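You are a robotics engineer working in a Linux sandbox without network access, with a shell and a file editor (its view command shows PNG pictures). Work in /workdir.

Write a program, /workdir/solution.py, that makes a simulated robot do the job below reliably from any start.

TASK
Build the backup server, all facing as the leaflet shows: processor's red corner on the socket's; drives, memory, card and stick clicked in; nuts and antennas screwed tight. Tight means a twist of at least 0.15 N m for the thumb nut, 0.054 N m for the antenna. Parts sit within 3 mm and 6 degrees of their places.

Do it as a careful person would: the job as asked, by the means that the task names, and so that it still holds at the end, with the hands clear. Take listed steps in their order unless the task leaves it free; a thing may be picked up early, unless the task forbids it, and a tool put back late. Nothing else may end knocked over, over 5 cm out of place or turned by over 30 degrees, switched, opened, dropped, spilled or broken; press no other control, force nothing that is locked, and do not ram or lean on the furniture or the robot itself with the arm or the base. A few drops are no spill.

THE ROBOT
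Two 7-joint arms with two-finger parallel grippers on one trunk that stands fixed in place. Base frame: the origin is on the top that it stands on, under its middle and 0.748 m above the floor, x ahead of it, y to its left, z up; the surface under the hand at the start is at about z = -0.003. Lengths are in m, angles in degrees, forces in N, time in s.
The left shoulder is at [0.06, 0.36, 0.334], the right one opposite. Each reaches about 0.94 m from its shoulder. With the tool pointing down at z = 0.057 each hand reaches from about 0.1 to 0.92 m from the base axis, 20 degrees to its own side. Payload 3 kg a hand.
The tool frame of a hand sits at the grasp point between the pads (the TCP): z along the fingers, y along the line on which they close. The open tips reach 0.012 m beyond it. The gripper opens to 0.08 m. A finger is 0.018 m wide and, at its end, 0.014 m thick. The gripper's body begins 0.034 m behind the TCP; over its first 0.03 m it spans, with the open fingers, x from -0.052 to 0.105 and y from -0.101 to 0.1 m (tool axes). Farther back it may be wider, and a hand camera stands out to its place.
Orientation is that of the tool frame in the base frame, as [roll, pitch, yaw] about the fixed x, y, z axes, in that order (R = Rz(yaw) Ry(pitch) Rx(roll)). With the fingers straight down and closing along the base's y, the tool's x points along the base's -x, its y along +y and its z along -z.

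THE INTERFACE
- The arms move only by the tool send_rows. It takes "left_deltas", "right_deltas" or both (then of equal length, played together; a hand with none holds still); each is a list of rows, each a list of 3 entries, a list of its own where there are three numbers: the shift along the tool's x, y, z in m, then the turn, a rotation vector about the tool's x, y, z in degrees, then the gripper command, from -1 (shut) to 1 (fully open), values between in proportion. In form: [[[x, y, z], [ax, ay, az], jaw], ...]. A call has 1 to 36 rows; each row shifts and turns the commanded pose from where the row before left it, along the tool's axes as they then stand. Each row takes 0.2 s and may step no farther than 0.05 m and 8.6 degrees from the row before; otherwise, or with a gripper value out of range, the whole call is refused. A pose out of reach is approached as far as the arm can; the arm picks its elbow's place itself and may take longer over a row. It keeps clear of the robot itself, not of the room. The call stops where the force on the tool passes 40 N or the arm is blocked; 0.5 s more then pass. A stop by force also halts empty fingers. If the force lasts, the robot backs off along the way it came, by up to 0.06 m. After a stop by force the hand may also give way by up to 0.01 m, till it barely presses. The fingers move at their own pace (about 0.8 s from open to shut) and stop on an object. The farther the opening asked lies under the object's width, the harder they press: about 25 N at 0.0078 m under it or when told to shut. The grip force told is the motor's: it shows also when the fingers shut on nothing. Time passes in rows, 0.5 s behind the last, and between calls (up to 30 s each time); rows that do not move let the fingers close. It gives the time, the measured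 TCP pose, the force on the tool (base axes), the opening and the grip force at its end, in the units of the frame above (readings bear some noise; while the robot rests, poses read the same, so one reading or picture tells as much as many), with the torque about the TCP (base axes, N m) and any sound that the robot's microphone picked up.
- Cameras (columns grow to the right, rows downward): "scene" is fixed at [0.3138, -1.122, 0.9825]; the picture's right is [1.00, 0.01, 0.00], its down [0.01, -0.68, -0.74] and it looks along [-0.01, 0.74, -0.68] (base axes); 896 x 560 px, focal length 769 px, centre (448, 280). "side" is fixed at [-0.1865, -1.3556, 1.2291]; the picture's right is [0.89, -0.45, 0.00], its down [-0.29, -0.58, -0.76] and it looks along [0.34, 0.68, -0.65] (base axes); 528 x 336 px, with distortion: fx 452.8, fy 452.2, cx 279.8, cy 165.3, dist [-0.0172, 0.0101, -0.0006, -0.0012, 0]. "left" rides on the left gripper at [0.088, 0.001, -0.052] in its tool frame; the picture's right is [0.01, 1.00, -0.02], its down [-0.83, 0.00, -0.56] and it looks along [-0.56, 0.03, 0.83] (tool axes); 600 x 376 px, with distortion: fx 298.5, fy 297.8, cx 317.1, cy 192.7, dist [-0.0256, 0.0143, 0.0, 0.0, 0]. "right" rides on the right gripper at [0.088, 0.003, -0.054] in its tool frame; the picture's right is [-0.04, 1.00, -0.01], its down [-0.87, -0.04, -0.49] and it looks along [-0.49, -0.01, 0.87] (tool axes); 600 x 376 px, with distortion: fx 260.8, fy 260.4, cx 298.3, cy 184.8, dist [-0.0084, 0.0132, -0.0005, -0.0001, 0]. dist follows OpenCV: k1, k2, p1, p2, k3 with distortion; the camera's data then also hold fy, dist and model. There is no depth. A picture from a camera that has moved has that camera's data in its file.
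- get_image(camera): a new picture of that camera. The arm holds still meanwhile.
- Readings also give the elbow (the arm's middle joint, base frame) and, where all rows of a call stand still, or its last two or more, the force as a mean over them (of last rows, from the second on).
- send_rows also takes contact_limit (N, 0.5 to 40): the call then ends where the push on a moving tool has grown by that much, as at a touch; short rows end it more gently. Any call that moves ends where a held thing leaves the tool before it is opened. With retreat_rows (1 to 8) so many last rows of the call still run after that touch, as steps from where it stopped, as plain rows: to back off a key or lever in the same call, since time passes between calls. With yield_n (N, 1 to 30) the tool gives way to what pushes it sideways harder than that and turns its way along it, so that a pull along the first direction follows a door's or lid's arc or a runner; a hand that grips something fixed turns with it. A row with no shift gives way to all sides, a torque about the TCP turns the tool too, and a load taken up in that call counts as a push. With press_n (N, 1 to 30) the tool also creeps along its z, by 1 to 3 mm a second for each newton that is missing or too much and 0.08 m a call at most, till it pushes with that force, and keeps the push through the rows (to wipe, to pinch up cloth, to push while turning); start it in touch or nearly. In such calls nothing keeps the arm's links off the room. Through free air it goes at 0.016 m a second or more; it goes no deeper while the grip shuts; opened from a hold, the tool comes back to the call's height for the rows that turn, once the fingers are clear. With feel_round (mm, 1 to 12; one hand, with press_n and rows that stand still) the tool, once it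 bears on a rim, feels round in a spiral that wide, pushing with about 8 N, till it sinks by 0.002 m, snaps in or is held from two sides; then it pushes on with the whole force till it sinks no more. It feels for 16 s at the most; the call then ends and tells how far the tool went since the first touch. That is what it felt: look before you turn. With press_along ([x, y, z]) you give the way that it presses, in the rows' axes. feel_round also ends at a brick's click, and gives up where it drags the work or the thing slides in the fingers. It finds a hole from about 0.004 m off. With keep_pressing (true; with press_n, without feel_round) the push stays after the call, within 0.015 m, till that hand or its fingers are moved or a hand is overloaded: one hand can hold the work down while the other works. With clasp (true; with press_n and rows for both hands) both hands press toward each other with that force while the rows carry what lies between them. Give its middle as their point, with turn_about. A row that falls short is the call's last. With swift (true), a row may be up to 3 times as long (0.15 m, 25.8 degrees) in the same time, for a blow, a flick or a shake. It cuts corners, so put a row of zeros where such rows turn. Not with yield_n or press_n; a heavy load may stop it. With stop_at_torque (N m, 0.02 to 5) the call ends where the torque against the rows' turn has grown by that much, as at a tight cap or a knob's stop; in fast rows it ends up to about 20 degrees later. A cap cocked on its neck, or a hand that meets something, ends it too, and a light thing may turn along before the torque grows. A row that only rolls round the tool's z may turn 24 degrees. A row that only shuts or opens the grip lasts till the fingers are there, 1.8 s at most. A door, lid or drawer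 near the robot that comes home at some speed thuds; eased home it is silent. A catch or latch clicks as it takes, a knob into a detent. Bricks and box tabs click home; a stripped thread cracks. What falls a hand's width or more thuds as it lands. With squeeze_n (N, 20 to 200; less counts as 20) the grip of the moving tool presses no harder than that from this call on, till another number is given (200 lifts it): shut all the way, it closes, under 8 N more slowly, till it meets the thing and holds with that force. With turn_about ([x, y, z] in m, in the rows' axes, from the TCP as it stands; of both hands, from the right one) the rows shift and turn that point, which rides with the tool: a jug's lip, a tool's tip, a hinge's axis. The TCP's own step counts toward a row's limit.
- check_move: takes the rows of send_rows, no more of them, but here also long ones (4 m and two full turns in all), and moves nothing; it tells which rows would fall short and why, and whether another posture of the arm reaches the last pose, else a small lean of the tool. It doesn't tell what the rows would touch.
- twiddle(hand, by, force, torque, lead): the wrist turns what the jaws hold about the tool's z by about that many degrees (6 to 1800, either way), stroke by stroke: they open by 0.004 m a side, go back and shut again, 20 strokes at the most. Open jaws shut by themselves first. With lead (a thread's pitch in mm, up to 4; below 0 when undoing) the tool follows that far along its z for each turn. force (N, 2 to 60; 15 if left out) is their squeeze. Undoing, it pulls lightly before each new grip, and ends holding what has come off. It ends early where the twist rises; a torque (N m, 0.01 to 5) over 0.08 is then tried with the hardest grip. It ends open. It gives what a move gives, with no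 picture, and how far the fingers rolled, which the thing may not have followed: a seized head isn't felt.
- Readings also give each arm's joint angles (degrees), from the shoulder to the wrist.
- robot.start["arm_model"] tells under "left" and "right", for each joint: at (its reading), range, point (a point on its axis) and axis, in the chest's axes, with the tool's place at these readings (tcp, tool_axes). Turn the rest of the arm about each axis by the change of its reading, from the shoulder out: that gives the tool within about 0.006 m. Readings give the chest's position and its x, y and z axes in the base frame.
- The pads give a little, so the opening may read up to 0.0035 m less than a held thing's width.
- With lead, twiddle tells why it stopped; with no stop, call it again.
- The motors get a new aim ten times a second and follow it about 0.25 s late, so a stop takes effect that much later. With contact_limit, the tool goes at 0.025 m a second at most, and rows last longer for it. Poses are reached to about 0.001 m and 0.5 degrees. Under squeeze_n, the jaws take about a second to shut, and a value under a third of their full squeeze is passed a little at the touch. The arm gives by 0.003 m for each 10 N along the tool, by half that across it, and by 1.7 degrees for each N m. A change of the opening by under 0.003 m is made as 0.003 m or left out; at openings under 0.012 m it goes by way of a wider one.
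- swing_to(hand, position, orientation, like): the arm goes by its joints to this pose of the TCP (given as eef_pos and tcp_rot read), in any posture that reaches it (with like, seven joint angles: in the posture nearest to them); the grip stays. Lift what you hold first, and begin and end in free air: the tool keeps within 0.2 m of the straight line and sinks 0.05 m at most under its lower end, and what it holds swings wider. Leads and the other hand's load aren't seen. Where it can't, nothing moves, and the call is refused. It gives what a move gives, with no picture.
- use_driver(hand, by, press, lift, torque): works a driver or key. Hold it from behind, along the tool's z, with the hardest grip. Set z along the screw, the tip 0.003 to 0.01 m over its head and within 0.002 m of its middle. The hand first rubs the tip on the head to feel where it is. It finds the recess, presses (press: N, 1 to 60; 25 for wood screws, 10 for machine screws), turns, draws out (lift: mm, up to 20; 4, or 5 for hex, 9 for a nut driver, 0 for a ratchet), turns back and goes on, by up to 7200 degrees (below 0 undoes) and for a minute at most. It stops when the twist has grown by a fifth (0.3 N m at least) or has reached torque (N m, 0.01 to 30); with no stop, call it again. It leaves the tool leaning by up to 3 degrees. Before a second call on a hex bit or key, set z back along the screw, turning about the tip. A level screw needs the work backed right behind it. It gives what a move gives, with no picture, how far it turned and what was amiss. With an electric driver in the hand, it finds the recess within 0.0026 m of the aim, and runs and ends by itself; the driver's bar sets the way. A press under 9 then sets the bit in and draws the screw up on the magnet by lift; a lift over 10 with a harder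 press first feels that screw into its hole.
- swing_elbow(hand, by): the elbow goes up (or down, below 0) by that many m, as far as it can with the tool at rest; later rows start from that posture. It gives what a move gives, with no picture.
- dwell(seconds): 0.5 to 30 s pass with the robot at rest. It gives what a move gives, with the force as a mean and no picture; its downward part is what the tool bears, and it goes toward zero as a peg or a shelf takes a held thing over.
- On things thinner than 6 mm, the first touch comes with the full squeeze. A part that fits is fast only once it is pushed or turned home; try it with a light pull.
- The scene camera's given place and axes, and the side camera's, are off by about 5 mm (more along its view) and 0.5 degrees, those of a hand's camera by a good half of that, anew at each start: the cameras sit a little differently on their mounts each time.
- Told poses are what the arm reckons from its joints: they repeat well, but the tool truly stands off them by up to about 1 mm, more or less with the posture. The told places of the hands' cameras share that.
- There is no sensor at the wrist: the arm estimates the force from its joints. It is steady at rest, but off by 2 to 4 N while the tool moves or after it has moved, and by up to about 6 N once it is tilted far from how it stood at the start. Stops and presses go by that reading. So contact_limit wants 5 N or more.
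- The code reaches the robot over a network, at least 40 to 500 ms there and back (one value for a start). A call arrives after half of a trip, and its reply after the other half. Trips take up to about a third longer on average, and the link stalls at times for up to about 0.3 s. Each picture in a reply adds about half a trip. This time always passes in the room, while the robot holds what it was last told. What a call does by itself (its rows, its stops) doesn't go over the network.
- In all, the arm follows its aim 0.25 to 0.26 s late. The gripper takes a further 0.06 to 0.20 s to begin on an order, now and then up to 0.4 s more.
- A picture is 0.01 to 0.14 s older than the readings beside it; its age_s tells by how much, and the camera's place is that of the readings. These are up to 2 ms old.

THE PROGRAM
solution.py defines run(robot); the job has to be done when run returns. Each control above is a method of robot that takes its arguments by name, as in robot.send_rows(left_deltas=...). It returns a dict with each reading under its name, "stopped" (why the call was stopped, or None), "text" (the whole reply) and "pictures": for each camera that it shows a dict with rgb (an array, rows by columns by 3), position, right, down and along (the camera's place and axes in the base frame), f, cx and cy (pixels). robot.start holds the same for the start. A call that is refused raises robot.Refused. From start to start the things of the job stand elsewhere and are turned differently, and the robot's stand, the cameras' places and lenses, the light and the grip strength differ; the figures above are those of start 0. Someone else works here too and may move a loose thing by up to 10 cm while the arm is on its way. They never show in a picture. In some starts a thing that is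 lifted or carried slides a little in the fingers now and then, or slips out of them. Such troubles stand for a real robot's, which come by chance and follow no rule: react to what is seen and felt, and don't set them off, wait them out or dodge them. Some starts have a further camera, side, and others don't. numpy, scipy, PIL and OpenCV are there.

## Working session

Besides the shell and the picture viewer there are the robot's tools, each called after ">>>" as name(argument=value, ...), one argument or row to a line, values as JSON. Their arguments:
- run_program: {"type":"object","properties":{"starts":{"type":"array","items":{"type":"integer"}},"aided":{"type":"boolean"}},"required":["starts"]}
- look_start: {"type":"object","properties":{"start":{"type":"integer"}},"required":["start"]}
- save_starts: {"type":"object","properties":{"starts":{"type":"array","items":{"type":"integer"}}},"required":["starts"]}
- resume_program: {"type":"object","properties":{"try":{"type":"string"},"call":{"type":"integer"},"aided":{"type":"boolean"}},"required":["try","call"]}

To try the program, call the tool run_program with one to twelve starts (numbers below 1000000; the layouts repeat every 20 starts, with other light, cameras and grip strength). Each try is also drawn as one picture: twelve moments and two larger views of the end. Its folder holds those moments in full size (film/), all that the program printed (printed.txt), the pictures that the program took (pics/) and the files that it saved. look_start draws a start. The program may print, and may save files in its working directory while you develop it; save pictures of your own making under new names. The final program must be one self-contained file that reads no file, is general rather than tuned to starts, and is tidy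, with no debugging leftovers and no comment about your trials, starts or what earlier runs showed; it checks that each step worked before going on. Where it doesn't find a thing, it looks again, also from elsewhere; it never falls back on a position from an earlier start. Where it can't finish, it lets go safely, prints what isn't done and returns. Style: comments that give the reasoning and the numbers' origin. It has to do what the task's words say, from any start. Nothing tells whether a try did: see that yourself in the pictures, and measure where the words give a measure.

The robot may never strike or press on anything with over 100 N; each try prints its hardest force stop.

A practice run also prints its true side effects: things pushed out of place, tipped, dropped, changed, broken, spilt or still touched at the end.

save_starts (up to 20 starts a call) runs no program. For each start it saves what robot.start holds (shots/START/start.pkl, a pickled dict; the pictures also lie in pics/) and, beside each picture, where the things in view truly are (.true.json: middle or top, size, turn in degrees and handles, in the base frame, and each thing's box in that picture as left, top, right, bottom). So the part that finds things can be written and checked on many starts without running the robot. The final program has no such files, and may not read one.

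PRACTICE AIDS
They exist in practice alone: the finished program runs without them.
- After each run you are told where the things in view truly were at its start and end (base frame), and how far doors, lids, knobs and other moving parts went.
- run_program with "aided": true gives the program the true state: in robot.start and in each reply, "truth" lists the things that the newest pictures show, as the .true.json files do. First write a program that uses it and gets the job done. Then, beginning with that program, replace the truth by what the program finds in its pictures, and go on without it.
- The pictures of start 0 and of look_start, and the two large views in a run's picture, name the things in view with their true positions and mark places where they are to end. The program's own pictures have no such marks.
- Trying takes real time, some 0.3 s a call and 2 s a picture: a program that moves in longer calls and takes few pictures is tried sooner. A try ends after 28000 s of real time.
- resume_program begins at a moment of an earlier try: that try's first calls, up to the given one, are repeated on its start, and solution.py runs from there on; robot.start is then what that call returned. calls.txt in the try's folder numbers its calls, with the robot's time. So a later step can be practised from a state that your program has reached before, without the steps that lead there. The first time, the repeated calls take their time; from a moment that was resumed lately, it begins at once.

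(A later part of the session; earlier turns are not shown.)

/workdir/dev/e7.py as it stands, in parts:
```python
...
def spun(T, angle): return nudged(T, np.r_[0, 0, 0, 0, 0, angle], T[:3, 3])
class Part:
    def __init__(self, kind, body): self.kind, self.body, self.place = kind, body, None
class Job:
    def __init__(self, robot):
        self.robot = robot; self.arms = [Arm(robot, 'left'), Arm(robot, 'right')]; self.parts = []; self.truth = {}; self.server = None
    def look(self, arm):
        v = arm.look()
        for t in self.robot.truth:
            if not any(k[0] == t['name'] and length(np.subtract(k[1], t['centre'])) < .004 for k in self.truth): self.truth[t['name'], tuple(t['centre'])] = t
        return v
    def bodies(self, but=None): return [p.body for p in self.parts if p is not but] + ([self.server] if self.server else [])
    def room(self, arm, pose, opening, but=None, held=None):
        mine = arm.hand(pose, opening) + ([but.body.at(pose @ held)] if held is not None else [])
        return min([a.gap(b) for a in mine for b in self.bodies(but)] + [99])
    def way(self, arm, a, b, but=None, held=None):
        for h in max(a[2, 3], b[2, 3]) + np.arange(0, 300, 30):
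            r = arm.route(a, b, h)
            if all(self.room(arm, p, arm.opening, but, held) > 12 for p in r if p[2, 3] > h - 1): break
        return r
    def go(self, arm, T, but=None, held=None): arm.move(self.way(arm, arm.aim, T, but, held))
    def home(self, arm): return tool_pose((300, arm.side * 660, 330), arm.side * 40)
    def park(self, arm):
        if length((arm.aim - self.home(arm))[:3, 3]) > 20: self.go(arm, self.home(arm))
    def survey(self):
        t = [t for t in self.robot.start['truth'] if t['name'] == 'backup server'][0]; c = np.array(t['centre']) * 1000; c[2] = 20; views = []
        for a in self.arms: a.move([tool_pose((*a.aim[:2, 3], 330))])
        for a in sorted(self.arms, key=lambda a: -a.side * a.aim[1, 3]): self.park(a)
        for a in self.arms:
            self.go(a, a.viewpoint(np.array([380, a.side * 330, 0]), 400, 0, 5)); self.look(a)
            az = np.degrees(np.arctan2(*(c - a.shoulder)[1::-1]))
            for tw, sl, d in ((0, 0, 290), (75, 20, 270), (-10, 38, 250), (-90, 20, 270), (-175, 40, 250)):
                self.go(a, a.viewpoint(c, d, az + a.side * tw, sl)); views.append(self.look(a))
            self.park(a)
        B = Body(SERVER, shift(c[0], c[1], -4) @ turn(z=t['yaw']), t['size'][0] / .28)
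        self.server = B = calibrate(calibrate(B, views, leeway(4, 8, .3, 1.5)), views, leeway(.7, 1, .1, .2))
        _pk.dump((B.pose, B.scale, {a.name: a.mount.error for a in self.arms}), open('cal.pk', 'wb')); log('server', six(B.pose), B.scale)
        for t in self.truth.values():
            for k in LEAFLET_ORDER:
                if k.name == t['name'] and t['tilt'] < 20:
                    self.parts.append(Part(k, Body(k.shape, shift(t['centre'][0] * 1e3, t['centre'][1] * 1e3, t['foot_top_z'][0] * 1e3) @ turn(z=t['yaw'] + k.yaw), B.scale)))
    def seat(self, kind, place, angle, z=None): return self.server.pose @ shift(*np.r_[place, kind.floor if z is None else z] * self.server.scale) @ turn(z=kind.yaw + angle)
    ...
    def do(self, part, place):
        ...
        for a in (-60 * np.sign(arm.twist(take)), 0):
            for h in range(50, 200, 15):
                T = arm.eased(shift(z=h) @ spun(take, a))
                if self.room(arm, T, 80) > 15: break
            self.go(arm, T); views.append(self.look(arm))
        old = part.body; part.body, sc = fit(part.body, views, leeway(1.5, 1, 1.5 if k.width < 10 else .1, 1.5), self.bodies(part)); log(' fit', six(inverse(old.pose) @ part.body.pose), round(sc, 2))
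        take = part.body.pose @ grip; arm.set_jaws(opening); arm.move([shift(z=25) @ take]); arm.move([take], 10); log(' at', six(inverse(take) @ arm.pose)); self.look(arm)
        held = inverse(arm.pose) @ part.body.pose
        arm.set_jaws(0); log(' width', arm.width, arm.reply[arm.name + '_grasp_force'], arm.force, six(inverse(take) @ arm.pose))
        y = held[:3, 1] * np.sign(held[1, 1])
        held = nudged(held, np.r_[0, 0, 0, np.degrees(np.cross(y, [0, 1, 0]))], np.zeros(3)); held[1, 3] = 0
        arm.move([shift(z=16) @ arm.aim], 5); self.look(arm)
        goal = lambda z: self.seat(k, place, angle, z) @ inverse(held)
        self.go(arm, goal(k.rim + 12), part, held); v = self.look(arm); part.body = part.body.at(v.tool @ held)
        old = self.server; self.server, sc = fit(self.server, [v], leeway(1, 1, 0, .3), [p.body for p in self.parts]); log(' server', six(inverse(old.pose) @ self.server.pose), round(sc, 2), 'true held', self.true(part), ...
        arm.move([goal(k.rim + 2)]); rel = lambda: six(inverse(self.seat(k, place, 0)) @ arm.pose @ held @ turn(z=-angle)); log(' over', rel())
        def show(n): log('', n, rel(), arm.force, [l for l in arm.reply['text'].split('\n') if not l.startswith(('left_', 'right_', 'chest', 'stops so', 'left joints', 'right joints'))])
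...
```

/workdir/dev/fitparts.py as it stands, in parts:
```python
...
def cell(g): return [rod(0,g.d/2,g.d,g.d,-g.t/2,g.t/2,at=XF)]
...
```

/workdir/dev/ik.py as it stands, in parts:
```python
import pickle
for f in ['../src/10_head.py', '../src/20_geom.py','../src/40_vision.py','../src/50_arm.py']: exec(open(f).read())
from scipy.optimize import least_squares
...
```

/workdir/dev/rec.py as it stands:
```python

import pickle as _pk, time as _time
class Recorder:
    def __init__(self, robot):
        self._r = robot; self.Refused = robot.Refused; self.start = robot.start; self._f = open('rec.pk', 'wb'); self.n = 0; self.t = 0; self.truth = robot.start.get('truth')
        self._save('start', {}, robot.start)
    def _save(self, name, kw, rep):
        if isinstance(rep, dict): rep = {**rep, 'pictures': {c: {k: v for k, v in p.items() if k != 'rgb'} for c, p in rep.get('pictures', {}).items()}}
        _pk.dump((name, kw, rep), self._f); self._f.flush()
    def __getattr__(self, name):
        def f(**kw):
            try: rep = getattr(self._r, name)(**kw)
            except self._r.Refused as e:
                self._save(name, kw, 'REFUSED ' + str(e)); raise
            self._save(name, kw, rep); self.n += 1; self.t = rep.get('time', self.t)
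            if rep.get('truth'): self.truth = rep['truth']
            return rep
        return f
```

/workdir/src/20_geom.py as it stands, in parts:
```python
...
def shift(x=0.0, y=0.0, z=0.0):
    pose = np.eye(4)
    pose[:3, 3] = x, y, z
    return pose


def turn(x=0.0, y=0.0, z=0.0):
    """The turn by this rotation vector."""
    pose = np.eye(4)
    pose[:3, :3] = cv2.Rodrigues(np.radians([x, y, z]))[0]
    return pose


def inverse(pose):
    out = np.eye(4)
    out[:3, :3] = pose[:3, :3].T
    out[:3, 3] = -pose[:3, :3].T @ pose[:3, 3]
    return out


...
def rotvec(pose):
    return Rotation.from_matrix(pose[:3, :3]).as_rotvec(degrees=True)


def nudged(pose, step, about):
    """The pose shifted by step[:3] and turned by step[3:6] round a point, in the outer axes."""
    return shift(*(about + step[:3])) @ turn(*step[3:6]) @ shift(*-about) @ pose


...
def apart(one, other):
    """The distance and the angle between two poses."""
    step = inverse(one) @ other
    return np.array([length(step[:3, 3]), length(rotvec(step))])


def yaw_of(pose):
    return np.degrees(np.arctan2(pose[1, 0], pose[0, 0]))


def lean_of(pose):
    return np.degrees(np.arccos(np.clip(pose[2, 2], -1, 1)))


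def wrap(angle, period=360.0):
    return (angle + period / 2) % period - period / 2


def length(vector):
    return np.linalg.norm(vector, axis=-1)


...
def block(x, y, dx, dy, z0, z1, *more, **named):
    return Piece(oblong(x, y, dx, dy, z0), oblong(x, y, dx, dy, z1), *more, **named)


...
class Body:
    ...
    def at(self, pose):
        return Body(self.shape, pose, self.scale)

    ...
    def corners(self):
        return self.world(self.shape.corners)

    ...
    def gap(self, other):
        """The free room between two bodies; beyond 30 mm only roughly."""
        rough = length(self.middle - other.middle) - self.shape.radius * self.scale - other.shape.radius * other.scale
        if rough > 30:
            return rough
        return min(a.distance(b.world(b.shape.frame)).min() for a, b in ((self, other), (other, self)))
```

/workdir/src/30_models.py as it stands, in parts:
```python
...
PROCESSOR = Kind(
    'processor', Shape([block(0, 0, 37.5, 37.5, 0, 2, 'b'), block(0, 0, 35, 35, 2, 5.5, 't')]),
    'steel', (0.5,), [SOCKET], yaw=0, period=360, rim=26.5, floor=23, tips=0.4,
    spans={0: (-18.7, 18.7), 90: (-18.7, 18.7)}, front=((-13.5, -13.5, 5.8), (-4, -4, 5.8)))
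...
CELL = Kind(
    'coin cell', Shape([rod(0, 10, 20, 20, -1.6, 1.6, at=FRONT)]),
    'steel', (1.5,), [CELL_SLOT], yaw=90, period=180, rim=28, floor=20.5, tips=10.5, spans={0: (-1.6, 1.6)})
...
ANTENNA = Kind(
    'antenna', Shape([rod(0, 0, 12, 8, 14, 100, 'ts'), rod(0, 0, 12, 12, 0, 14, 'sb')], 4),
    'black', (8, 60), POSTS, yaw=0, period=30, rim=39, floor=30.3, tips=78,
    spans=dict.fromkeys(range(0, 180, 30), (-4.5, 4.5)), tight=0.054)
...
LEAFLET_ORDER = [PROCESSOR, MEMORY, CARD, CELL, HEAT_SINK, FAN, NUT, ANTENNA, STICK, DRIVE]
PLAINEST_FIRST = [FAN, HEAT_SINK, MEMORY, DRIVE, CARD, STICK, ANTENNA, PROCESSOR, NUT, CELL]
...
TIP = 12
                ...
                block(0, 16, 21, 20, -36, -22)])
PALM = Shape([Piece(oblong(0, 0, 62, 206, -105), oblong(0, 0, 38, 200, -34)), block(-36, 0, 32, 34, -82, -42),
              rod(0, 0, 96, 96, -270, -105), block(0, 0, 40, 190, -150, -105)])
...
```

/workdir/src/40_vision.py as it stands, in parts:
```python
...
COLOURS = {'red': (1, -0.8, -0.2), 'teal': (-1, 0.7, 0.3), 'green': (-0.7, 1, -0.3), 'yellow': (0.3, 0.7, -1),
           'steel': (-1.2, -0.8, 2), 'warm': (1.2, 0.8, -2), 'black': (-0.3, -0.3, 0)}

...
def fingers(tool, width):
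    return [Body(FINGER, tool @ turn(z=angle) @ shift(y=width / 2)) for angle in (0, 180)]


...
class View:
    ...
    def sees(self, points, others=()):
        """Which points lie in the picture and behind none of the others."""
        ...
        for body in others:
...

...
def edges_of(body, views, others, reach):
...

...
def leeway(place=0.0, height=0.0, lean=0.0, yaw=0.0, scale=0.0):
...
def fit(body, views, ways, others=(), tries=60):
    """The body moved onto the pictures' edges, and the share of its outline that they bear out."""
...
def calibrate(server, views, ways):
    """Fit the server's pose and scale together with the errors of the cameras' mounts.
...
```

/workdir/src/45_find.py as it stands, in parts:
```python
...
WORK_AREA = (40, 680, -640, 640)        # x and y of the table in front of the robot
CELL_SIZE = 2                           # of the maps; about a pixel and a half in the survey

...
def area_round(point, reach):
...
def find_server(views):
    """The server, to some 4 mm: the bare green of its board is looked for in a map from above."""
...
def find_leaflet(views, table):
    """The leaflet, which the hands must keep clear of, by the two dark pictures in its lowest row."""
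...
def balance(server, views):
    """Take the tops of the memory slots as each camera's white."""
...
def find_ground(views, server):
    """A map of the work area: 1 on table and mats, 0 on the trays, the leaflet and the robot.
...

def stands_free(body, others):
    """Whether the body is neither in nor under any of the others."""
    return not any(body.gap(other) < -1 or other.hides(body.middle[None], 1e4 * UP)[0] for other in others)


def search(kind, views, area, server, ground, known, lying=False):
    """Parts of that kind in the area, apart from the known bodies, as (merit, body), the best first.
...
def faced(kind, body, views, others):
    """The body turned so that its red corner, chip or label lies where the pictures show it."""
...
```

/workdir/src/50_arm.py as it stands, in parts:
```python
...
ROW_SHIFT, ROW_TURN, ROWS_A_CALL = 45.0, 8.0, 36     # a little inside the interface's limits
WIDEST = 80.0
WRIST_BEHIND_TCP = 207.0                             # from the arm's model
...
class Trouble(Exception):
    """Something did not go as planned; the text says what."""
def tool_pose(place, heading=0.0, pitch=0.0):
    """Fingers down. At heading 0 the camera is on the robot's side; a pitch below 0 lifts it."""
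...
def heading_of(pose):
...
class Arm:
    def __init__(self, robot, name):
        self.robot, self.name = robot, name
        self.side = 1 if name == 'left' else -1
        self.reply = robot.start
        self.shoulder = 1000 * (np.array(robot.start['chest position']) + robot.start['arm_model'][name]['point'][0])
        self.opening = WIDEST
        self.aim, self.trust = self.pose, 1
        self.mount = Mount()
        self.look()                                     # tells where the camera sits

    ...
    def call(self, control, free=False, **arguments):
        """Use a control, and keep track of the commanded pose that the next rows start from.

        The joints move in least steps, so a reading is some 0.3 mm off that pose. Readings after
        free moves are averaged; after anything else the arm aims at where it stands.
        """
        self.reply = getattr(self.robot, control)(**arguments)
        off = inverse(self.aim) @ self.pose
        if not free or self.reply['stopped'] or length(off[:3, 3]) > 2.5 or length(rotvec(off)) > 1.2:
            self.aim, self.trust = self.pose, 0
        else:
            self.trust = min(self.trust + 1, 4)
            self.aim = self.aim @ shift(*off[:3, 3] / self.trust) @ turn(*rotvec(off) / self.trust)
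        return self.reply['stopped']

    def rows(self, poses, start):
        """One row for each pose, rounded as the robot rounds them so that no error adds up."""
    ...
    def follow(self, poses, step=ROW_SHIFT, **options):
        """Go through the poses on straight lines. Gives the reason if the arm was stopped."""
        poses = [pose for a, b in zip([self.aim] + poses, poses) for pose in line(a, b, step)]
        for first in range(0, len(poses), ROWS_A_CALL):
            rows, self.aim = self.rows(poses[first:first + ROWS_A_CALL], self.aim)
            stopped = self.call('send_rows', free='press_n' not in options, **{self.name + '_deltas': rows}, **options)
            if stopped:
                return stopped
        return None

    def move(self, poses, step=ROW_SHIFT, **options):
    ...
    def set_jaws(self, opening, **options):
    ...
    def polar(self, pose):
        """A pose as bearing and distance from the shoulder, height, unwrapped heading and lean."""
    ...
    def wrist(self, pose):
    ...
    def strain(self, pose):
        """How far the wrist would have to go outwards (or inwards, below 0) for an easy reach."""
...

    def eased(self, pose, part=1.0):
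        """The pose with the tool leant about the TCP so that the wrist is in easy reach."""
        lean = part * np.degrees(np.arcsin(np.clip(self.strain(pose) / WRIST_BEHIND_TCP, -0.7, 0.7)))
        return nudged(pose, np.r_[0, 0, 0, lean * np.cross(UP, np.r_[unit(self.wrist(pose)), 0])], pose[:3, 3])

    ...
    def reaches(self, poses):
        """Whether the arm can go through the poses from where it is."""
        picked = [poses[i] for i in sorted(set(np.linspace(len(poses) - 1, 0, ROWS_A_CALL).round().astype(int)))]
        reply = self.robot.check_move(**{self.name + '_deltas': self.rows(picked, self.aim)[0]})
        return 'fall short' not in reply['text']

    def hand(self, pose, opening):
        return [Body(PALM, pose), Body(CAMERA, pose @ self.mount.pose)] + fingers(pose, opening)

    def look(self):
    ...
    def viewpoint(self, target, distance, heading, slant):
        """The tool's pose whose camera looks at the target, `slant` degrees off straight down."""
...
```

View /workdir/v/a.png

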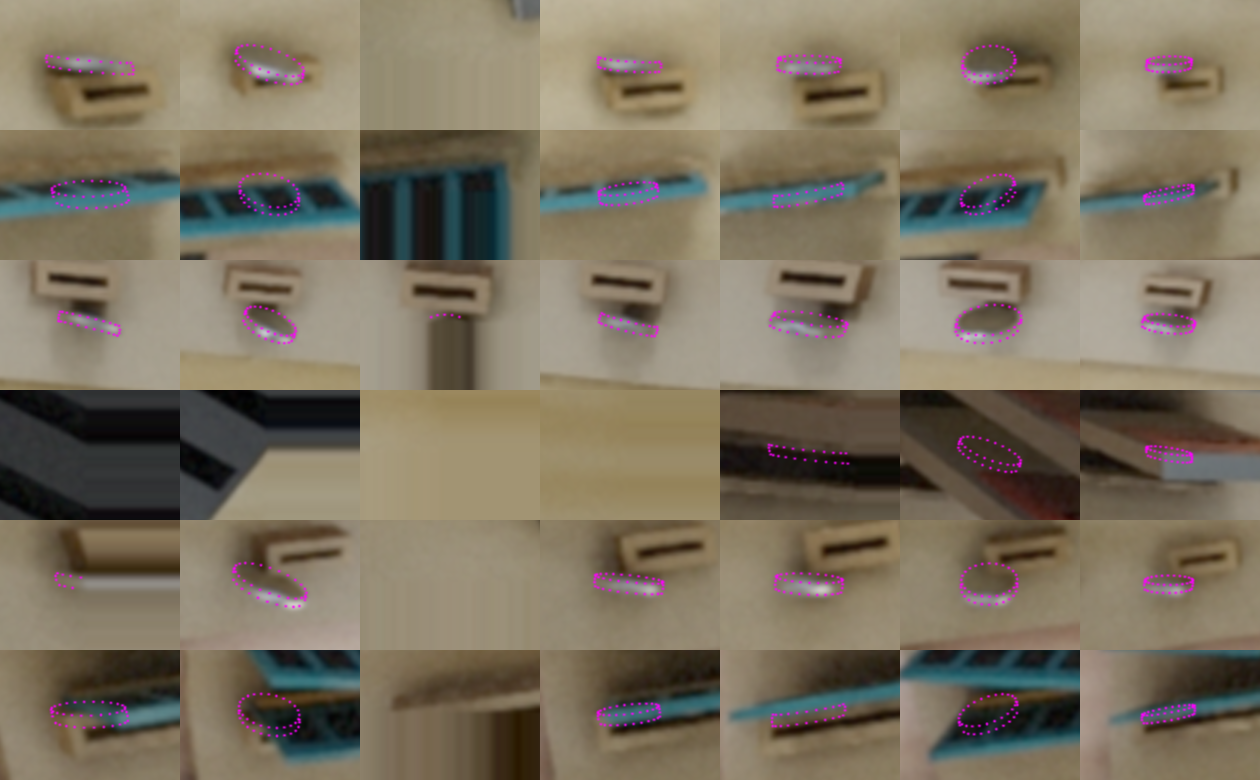

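```bash
cd /workdir && python3 - <<'E'
p='src/45_find.py'; s=open(p).read()
s=s.replace('''def stands_free(body, others):
    """Whether the body is neither in nor under any of the others."""
    return not any(body.gap(other) < -1 or''','''def stands_free(body, others):
    """Whether the body is neither in nor under another. Any bluish edge could pass for the cell."""
    margin = 6 if body.shape is CELL.shape else -1
    return not any(body.gap(other) < margin or''')
s+='''

class Part:
    def __init__(self, kind):
        self.kind = kind
        self.body = None            # None while it is not found
        self.last_seen = None
        self.seat = None            # its pose on the server, once it is there

    def lose(self):
        self.last_seen, self.body, self.seat = self.body.middle, None, None


class Scene:
    """What is known of the things on the table."""

    def __init__(self):
        self.server = self.leaflet = self.ground = None
        self.parts = [Part(kind) for kind in PLAINEST_FIRST for _ in kind.places]

    def bodies(self, but=None):
        found = [part.body for part in self.parts if part is not but] + [self.server, self.leaflet]
        return [body for body in found if body is not None and body is not but]

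    def room(self, bodies, but=None):
        return min((one.gap(other) for one in bodies for other in self.bodies(but)), default=np.inf)

    def seat(self, kind, place, angle):
        return shift(*np.r_[place, kind.floor] * self.server.scale) @ turn(z=kind.yaw + angle)

    def put_server(self, server):
        self.server = server
        for part in self.parts:
            if part.seat is not None:
                part.body = part.body.at(server.pose @ part.seat)

    def find_missing(self, views, area):
        for kind in PLAINEST_FIRST:
            upright = lying = None
            for part in [part for part in self.parts if part.kind is kind and part.body is None]:
                known = self.bodies()
                upright = upright or search(kind, views, area, self.server, self.ground, known)
                found = [pair for pair in upright if stands_free(pair[1], known)]
                if not found or found[0][0] < SURE:
                    lying = lying or search(kind, views, area, self.server, self.ground, known, lying=True)
                    found += [pair for pair in lying if stands_free(pair[1], known)]
                merit, body = max(found, key=lambda pair: pair[0], default=(0, None))
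                if merit > LIKELY:
                    part.body = faced(kind, body, views, known)
                log('  found', kind.name, round(merit, 2), part.body and (np.array(body.note), true_error(part)), quiet=merit > .45) #dev
'''
s=s.replace("CELL_SIZE = 2 ","LIKELY, SURE = 0.32, 0.55               # shares of an outline: clutter bears out a quarter of any\nCELL_SIZE = 2 ").replace('CELL_SIZE = 2                           # of the maps; about','CELL_SIZE = 2                            # about').replace('CELL_SIZE','MAP_STEP')
open(p,'w').write(s)
p='src/40_vision.py'; s=open(p).read()
s=s.replace("'steel': (-1.2, -0.8, 2)","'steel': (-1.1, -0.7, 2)")
open(p,'w').write(s)
p='src/30_models.py'; s=open(p).read()
s=s.replace("block(-36, 0, 32, 34, -82, -42)","block(-36, 0, 32, 34, -82, -49)")
open(p,'w').write(s)
p='src/50_arm.py'; s=open(p).read()
s=s.replace('''        self.reply = getattr(self.robot, control)(**arguments)
''','''        try:
            self.reply = getattr(self.robot, control)(**arguments)
        except self.robot.Refused as refusal:
            raise Trouble(str(refusal)) from refusal
        self.heard += str(self.reply.get('heard') or '')
''')
s=s.replace("        self.opening = WIDEST\n","        self.opening, self.heard = WIDEST, ''\n")
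s=s.replace('''        if stopped:
            raise Trouble(stopped)
''','''        if stopped or (apart(self.pose, poses[-1]) > 3).any():
            raise Trouble(stopped or 'the hand fell short')

    def swing(self, pose):
        """Go to the pose with the elbow up, from which the arm has the most room to all sides."""
        bearing = np.degrees(self.polar(pose)[0])
        angles = Rotation.from_matrix(pose[:3, :3]).as_euler('xyz', degrees=True)
        self.call('swing_to', hand=self.name, position=(pose[:3, 3] / 1000).tolist(), orientation=angles.tolist(),
                  like=[float(bearing), -20, 0, 140, 0, 60, 0])

    def press(self, force, seconds, **options):
        return self.follow([self.aim] * round(seconds / ROW_TIME), press_n=force,
                           press_along=(-self.aim[2, :3]).tolist(), **options)
''')
s=s.replace("WIDEST = 80.0","ROW_TIME = 0.2\nWIDEST = 80.0")
s=s.replace('''        reply = self.robot.check_move(**{self.name + '_deltas': self.rows(picked, self.aim)[0]})
''','''        try:
            reply = self.robot.check_move(**{self.name + '_deltas': self.rows(picked, self.aim)[0]})
        except self.robot.Refused:
            return False
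        self.why = reply['text'][-200:] #dev
''')
open(p,'w').write(s)
E
cat > src/60_job.py <<'E'

# ---------------------------------------------------------------------------------------------
# The job
# ---------------------------------------------------------------------------------------------

CLEAR_HEIGHT = 155          # over the tallest thing (an antenna on the server), wherever it may stand
ATTEMPTS = 5


@dataclass
class Grip:
    """A way to take a part and to put it in."""

    arm: Arm
    part: Part
    hold: np.ndarray        # the tool's pose in the part's frame
    seat: np.ndarray        # the part's pose in the server's frame
    width: float
    opening: float


class Job:
    def __init__(self, robot):
        self.arms = [Arm(robot, 'left'), Arm(robot, 'right')]
        self.scene = Scene()
        self.working = None         # the one arm that is over the table
        self.grip = None            # while a part is in the hand
        self.table = 0.0

    # Getting about -----------------------------------------------------------------------------

    def park(self, arm):
        aside = tool_pose((260, arm.side * 690, 340), arm.side * 60)
        arm.follow(arm.route(arm.aim, aside, max(arm.aim[2, 3], aside[2, 3])))
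        arm.swing(aside)

    def use(self, arm):
        """The hands do not keep clear of each other by themselves, so one works at a time."""
        if self.working not in (None, arm):
            self.park(self.working)
        self.working = arm

    def moving(self, arm, pose, grip):
        """The hand at that pose, with what it carries."""
        if grip is None:
            return arm.hand(pose, arm.opening)
        return arm.hand(pose, grip.width) + [grip.part.body.at(pose @ inverse(grip.hold))]

    def way(self, arm, start, end, grip=None):
        """The lowest way that keeps 12 mm from everything, or else the one that keeps farthest."""
        def room(pose):
            return self.scene.room(self.moving(arm, pose, grip), grip and grip.part)

        lowest = max(start[2, 3], end[2, 3])
        if length((end - start)[:2, 3]) > 120:
            hanging = start[2, 3] - min(body.corners[:, 2].min() for body in self.moving(arm, start, grip))
            lowest = max(lowest, CLEAR_HEIGHT + hanging)
        tried = []
        for height, straight in itertools.product(lowest + np.array([0, 40, 90, 150]), (0, 50)):
            a, b = (shift(z=min(straight, height - pose[2, 3])) @ pose for pose in (start, end))
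            route = arm.route(a, b, height)
            tried.append((min(map(room, route)), [a] * bool(straight) + route + [end] * bool(straight)))
            if tried[-1][0] > min(12, room(start) - 0.5, room(end) - 0.5):
                break
        return max(tried, key=lambda pair: pair[0])[1]

    def go(self, arm, pose):
        self.use(arm)
        arm.move(self.way(arm, arm.aim, pose, self.grip))

    def look_from(self, arm, poses):
        """A list with the picture from the first of the poses that is free and in reach, if any is."""
        self.use(arm)
        free = (pose for pose in poses if abs(arm.twist(pose)) < 155
                and self.scene.room(self.moving(arm, pose, self.grip), self.grip and self.grip.part) > 18)
        for pose in itertools.islice(free, 8):
            way = self.way(arm, arm.aim, pose, self.grip)
            if arm.reaches(way):
                arm.follow(way)
                return [arm.look()]
        log('  no viewpoint') #dev
        return []

    # Looking -----------------------------------------------------------------------------------

    def sweep(self, arm, xs, ys):
        """Pictures from over a grid of places; higher ahead, where the leaflet stands 260 mm tall."""
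        places = [(x, y) for row, y in enumerate(ys) for x in xs[::-1 if row % 2 else 1]]
        return [view for x, y in places for view in self.look_from(
            arm, (arm.viewpoint(np.array([x, y, max(340, 200 + 0.45 * x)]), 0, 0, (380 - x) / 20 - more)
                  for more in (0, 15, 30)))]

    def sweep_table(self):
        return [view for arm in sorted(self.arms, key=lambda arm: arm is not self.working)
                for view in self.sweep(arm, (230, 370, 490), arm.side * np.array([440, 270, 100]))]

    def survey(self):
        """Find the server, measure the cameras' mounts on it, and find the parts."""
        scene = self.scene
        views = self.sweep_table()
        scene.server = find_server(views)
        scene.leaflet = find_leaflet(views, scene.server.pose[2, 3])
        scene.leaflet.pose[0, 3] -= 5                   # it is known no better than that
        middle, around = scene.server.middle, []
        for arm in sorted(self.arms, key=lambda arm: arm is not self.working):
            bearing = np.degrees(np.arctan2(*(middle - arm.shoulder)[1::-1]))
            for twist, slant, distance in ((0, 0, 280), (75, 20, 260), (-10, 38, 240), (-90, 20, 260), (-175, 40, 240)):
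                around += self.look_from(arm, (arm.viewpoint(middle, distance + more, bearing + arm.side * twist,
                                                             slant + (30 - slant) * more / 100) for more in (0, 40, 80)))
        around += [view for view in views if view.sees(scene.server.corners).mean() > 0.9]
        for ways in (leeway(4, 8, 0.3, 1.5), leeway(0.7, 1, 0.1, 0.2)):
            scene.server = calibrate(scene.server, around, ways)
        self.table = scene.server.pose[2, 3]
        balance(scene.server, around)
        log('server', six(scene.server.pose), scene.server.scale, len(around), 'leaflet', six(scene.leaflet.pose)); dump_cal(self) #dev
        scene.ground = find_ground(views, scene.server)
        scene.find_missing(views, WORK_AREA)

    def look_again(self, part):
        """Look for a part round the place where it was last, and then over the whole table."""
        if part.last_seen is not None:
            x, y = np.clip(part.last_seen[0], 260, 440), part.last_seen[1]
            views = self.sweep(self.arms[int(y < 0)], (x - 70, x + 70), (y - 90, y, y + 90))
            self.scene.find_missing(views, area_round(part.last_seen, 170))
        if part.body is None:
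            self.scene.find_missing(self.sweep_table(), WORK_AREA)
        if part.body is None:
            raise Trouble('it is nowhere to be seen')

    def close_views(self, arm, body, heading, leaving=False):
        """Two near pictures of a body: one at about that heading, one at a wide angle to it."""
        top = np.r_[body.middle[:2], body.corners[:, 2].max()]
        inwards = -1 if arm.twist(tool_pose(top, heading)) > 0 else 1
        turns = [(80, -80, 50, -50, 120), (0, 20, -20, 180)][::-1 if leaving else 1]
        return [view for angles in turns for view in self.look_from(
            arm, (arm.eased(tool_pose(top, heading + inwards * angle), 0.85) @ shift(z=-back)
                  for back in (60, 95, 130, 170) for angle in angles))]

    def track_server(self, views):
        """Follow the server's small shifts. False if it is not where it was."""
        scene = self.scene
        level_server = scene.server.at(shift(z=self.table - scene.server.pose[2, 3]) @ scene.server.pose)
        server, score = fit(level_server, views, leeway(1.5, 0.1, 0, 0.6), scene.bodies(scene.server), 150)
        log('  server', len(views), six(inverse(scene.server.pose) @ server.pose), round(score, 2)) #dev
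        if score > 0.4:
            scene.put_server(server)
        return score > 0.4

    def find_server_again(self, arm):
        scene = self.scene
        x, y = np.clip(scene.server.middle[0], 280, 400), scene.server.middle[1]
        views = self.sweep(arm, (x - 70, x + 70), (y - 70, y + 70))
        if not self.track_server(views):
            server = scene.server.at(find_server(views).pose)
            server.pose[2, 3] = self.table
            scene.put_server(server)
            scene.put_server(fit(server, views, leeway(4, 0.1, 0, 2), scene.bodies(server), 200)[0])
            if not self.track_server(views):
                raise Trouble('the server is not where it was')

    def locate(self, grip):
        """Measure a part from nearby. False if it or a neighbour is not where it was."""
        arm, part, scene, before = grip.arm, grip.part, self.scene, grip.part.body
        arm.opening = WIDEST
        views = self.close_views(arm, before, heading_of(before.pose @ grip.hold))
        others, lying = scene.bodies(part), lean_of(before.pose) > 45
        nearby = search(part.kind, views, area_round(before.middle, before.shape.radius + 20), scene.server,
                        scene.ground, others, lying)
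        starts = [before] + [body for _, body in nearby if length(body.middle - before.middle) < 15][:2]
        ways = leeway(1.2, 0.4, 1 if part.kind.clicks or part.kind is ANTENNA else 0.3, 80 / before.shape.radius)
        body, score = max((fit(start, views, ways, others) for start in starts), key=lambda pair: pair[1])
        moved = [part] if score < 0.4 else []
        if not moved:
            angle = yaw_of(inverse(body.pose) @ before.pose)
            alike = 90 if part.kind is PROCESSOR else min(part.kind.period, 180)
            part.body = faced(part.kind, body.at(body.pose @ turn(z=angle - wrap(angle, alike))), views, others)
        log('  located', len(views), six(inverse(before.pose) @ body.pose), round(score, 2), true_error(part), faced.note if part.kind.front else '') #dev
        for other in scene.parts:
            if other is not part and other.body and other.seat is None and other.body.gap(before) < 120:
                hiding = scene.bodies(other)
                if sum(edges.share.sum() for edges in edges_of(other.body, views, hiding, 1)) > 40:
                    if fit(other.body, views, leeway(1.5, 3, 0.5, 2), hiding, 30)[1] < 0.25:
                        moved.append(other)
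        for other in moved:
            log('  MOVED', other.kind.name, true_error(other)) #dev
            other.lose()
        for other in moved:
            if other.body is None:
                self.look_again(other)
        return not moved and (apart(before.pose, part.body.pose) < (12, 15)).all()

    # Taking a part -----------------------------------------------------------------------------

    def holds(self, part):
        """Each way to hold the part as (awkwardness, the tool's pose in its frame, width)."""
        kind, body = part.kind, part.body
        for (heading, (low, high)), flip, pitch in itertools.product(kind.spans.items(), (0, 180), range(-60, 61, 10)):
            over_tips = TIP * np.cos(np.radians(pitch)) + 9 * abs(np.sin(np.radians(pitch)))
            place = (0, body.scale * (low + high) / 2, body.scale * kind.tips + over_tips)
            tool = body.pose @ turn(z=heading) @ tool_pose(place, flip, pitch)
            if tool[2, 2] < -0.45 and abs(tool[2, 1]) < 0.25:
                under = body.corners[:, 2].min() + 0.4 - fingers(tool, 0)[0].corners[:, 2].min()
                edge_on = high - low < 10 and len(kind.spans) == 2      # the camera cannot watch that hold
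                yield (1.2 * abs(pitch) + 25 * edge_on, inverse(body.pose) @ shift(z=max(under, 0)) @ tool,
                       body.scale * (high - low))

    def grips(self, part, place):
        """The grips for which the hand has room at both ends, the easiest first."""
        scene, rough = self.scene, []
        seats = [scene.seat(part.kind, place, angle) for angle in range(0, 360, part.kind.period)]
        for arm, (cost, hold, width) in itertools.product(self.arms, self.holds(part)):
            take = part.body.pose @ hold
            cost += arm.effort(take) + 5 * (arm is not self.working)
            rough += [(cost + arm.effort(scene.server.pose @ seat @ hold, bool(part.kind.tight)),
                       Grip(arm, part, hold, seat, width, min(width + 12, WIDEST))) for seat in seats if cost < 400]
        cramped = []
        for cost, grip in sorted((pair for pair in rough if pair[0] < 400), key=lambda pair: pair[0]):
            room = scene.room(grip.arm.hand(part.body.pose @ grip.hold, grip.opening), part)
            if room < 3:
                grip.opening = grip.width + 6
                room = scene.room(grip.arm.hand(part.body.pose @ grip.hold, grip.opening), part)
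            if room > 1 and scene.room(grip.arm.hand(scene.server.pose @ grip.seat @ grip.hold, grip.width + 5), part) > 0:
                grip.note = round(cost), round(room, 1) #dev
                if room < 3:
                    cramped.append(grip)
                else:
                    yield grip
        yield from cramped

    def choose(self, part, place):
        """The easiest grip that the arm reaches."""
        out_of_reach = set()
        untried = (grip for grip in self.grips(part, place) if (grip.arm, grip.hold.tobytes()) not in out_of_reach)
        for grip in itertools.islice(untried, 40):
            arm, take, put = grip.arm, part.body.pose @ grip.hold, self.scene.server.pose @ grip.seat @ grip.hold
            self.use(arm)
            there = arm.route(arm.aim, take, max(arm.aim[2, 3], 200))
            log('  option', grip.note, arm.name, 'w', round(grip.width), 'lean', round(180 - lean_of(take)), round(180 - lean_of(put)), 'strain', round(arm.strain(take)), round(arm.strain(put)), 'twist', round(arm.twist(take)), round(arm.twist(put))) #dev
            if not arm.reaches(there):
                out_of_reach.add((arm, grip.hold.tobytes()))
            elif arm.reaches(there + arm.route(take, put, put[2, 3] + CLEAR_HEIGHT)):
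                return grip
        raise Trouble('no hand gets at it')

    def take(self, part, place):
        for _ in range(4):
            if part.body is None:
                self.look_again(part)
            grip = self.choose(part, place)
            if self.locate(grip):
                break
        else:
            raise Trouble('its place stays in doubt')
        arm, kind, take = grip.arm, part.kind, part.body.pose @ grip.hold
        arm.set_jaws(grip.opening)
        self.go(arm, shift(z=part.body.corners[:, 2].max() + 22 - take[2, 3]) @ take)
        arm.look(); log('  pre', true_error(part)) #dev
        arm.move([take], 5, contact_limit=15)
        held = inverse(arm.pose) @ part.body.pose
        arm.set_jaws(0)
        log('  width', arm.width, round(grip.width, 1), arm.reply[arm.name + '_grasp_force'], arm.force) #dev
        if not max(grip.width - 4, 0.9) < arm.width < grip.width + 2.5:       # the pads give by up to 3.5 mm
            raise Trouble('the fingers did not close on it')
        # Closing has centred the part between the pads and laid it flat against them.
        across = (held @ grip.hold)[:3, 1]
        held = nudged(held, np.r_[0, -(held @ grip.hold)[1, 3], 0, np.degrees(np.cross(across, [0, 1, 0]))], np.zeros(3))
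        grip.hold, grip.width, self.grip, part.seat = inverse(held), arm.width, grip, None
        arm.move([shift(z=min(kind.rim - kind.floor, 12) + 8) @ arm.aim], 5)

    # Putting it in -----------------------------------------------------------------------------

    def measure_hold(self, views):
        """See how the part sits in the fingers: it can slide along the pads and turn between them."""
        grip = self.grip
        tool = grip.arm.pose
        body = grip.part.body.at(tool @ inverse(grip.hold))
        lever = body.pose[:3, 3] - tool[:3, 3]
        ways = np.array([np.r_[tool[:3, i] * mm, 0, 0, 0, 0] for i, mm in enumerate((0.5, 0.2, 1))] +
                        [np.r_[np.cross(np.radians(tool[:3, i] * angle), lever), tool[:3, i] * angle, 0]
                         for i, angle in enumerate((0.2, 1, 0.4))])
        grip.part.body, score = fit(body, views, ways)
        log('  held', six(inverse(body.pose) @ grip.part.body.pose), round(score, 2), 'true', true_error(grip.part, body), grip.arm.width) #dev
        grip.part.body = body #dev
        grip.hold = inverse(grip.part.body.pose) @ tool

    def over_seat(self, height):
        """The tool's pose with the part that far over its home."""
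        return self.scene.server.pose @ self.grip.seat @ shift(z=height) @ self.grip.hold

    def off_seat(self):
        """Where the held part is, seen from its home."""
        return inverse(self.scene.server.pose @ self.grip.seat) @ self.grip.arm.pose @ inverse(self.grip.hold)

    def insert(self):
        grip, scene = self.grip, self.scene
        arm, kind = grip.arm, grip.part.kind
        depth = (kind.rim - kind.floor) * scene.server.scale
        self.go(arm, self.over_seat(depth + 14))
        views = [arm.look()]
        self.measure_hold(views)
        if not self.track_server(views):
            self.find_server_again(arm)
            self.go(arm, self.over_seat(depth + 14))
        arm.move([self.over_seat(depth + 2.5)])
        arm.heard = ''
        arm.follow([self.over_seat(max(depth - 5, 0))], 1.5, contact_limit=10)
        show(self, 'enter') #dev
        if self.off_seat()[2, 3] > depth - 1.8:
            arm.press(10, ROW_TIME, feel_round=2.5)
            show(self, 'FEEL') #dev
            if self.off_seat()[2, 3] > depth - 1.5:
                raise Trouble('it does not enter its seat')
            grip.hold = shift(*self.off_seat()[:2, 3]) @ grip.hold
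        if self.off_seat()[2, 3] > 0.3:
            arm.follow([self.over_seat(-0.5)], 4 if depth > 20 else 1.5, contact_limit=10)
            show(self, 'down') #dev

    def click(self):
        """Press no harder than it takes: catches want 5 to 25 N."""
        arm = self.grip.arm
        for force in (14, 22, 30):
            if 'snap' not in arm.heard:
                arm.press(force, 1.6)
                show(self, 'press %d' % force) #dev
        if 'snap' not in arm.heard:
            raise Trouble('it did not click')

    def screw(self):
        """Screw it home, with two thirds more than the twist asked for: the arm only estimates it."""
        arm, kind = self.grip.arm, self.grip.part.kind
        for _ in range(4):
            stopped = arm.call('twiddle', hand=arm.name, by=1800, torque=kind.tight * 5 / 3, lead=1)
            show(self, 'twiddle') #dev
            if stopped:
                break
        if 'twist' not in str(stopped):
            raise Trouble('it did not come tight')

    def let_go(self):
        grip, arm = self.grip, self.grip.arm
        grip.part.body = grip.part.body.at(arm.pose @ inverse(grip.hold))
        self.grip = None
        arm.set_jaws(grip.width + 6)
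        arm.move([shift(z=grip.part.body.corners[:, 2].max() + 22 - arm.aim[2, 3]) @ arm.aim], 8)

    def inspect(self, grip):
        """See from two sides that the part sits in its place, with half the task's 3 mm and 6 degrees."""
        arm, part, scene = grip.arm, grip.part, self.scene
        part.seat = grip.seat
        scene.put_server(scene.server)
        arm.move([arm.eased(shift(z=30) @ arm.aim, 0.5)])
        arm.opening = WIDEST
        views = self.close_views(arm, part.body, heading_of(arm.aim), leaving=True)
        self.track_server(views)
        seen, score = fit(part.body, views, leeway(0.5, 2, 1, 0.5), scene.bodies(part))
        off = inverse(part.body.pose) @ seen.pose
        log('  seated', six(off), round(score, 2), 'true', true_error(part)) #dev

    def install(self, part, place):
        if self.grip is None:
            self.take(part, place)
        grip = self.grip
        self.insert()
        if part.kind.clicks:
            self.click()
        elif part.kind.tight:
            self.screw()
        elif self.off_seat()[2, 3] > 1.2:
            grip.arm.press(12, 2)
            show(self, 'press') #dev
        self.let_go()
        self.inspect(grip)

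    def recover(self):
        arm = self.working
        if self.grip is not None:
            self.let_go()
        elif arm.aim[2, 3] < 200:
            arm.set_jaws(arm.width + 6)
            arm.follow([shift(z=50) @ arm.aim], 10)

    def build(self):
        """Do the leaflet's steps in their order. Gives what is not done."""
        for arm in self.arms:
            arm.follow([shift(z=max(340 - arm.aim[2, 3], 0)) @ arm.aim])
        for arm in sorted(self.arms, key=lambda arm: -arm.side * arm.aim[1, 3]):
            self.park(arm)
        self.survey()
        for kind in LEAFLET_ORDER:
            for part, place in zip([p for p in self.scene.parts if p.kind is kind], kind.places):
                log('==', kind.name) #dev
                try:
                    self.install(part, place)
                except Trouble as trouble:
                    log('  TROUBLE', trouble) #dev
                    self.recover()
        self.use(None)


def run(robot):
    robot = start_log(robot) #dev
    Job(robot).build()
E
python3 - <<'E'
p='/workdir/src/50_arm.py'; s=open(p).read()
s=s.replace('''    def eased(self''','''    def effort(self, pose, rolling=False):
        """A cost that grows towards the limits of elbow and last joint; rolling wants more room."""
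        distance, twist = length(self.wrist(pose)), abs(self.twist(pose))
        return (2 * abs(self.strain(pose)) + 3 * max(0, 285 - distance) + rolling * max(0, 430 - distance)
                + 0.02 * distance + 0.03 * twist + 2 * max(0, twist - 130))

    def eased(self''')
open(p,'w').write(s)
E
cat > dev/log.py <<'E'

np.set_printoptions(precision=2, suppress=True, linewidth=200)
def start_log(robot):
    global REC, LOG
    REC = Recorder(robot); LOG = open('log.txt', 'w'); return REC
def log(*a, quiet=False):
    print('%s%d' % ('~' * quiet, REC.n), *a, file=LOG, flush=True)
def six(T): return np.r_[T[:3, 3], rotvec(T)].round(1)
def dump_cal(job): _pk.dump((job.scene.server.pose, job.scene.server.scale, {a.name: a.mount.error for a in job.arms}, {a.name: a.mount.white for a in job.arms}), open('cal.pk', 'wb'))
def true_error(part, body=None):
    body = body or part.body
    t = min([t for t in REC.truth or [] if t['name'] == part.kind.name], key=lambda t: length(np.array(t['centre']) * 1e3 - body.middle), default=None)
    if t: return '%s y%d t%d' % (((np.array(t['centre']) * 1e3 - body.middle) @ body.pose[:3, :3]).round(1), 0 if part.kind.tight else round(wrap(t['yaw'] + part.kind.yaw - yaw_of(body.pose), part.kind.period)), t['tilt'])
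def show(job, name):
    a = job.grip.arm; r = a.reply
    log('  ' + name, six(job.off_seat()), a.force, a.width, (r['stopped'] or '').split('): ')[-1][:40], r.get('heard') or '', r.get('fingers rolled') or '')
E
dev/build.sh rec.py log.py; cat >> dev/lib.py <<'E'
def log(*a, quiet=False): print(*a)
def true_error(*a): return ''
E
```

```text
(no output)
```

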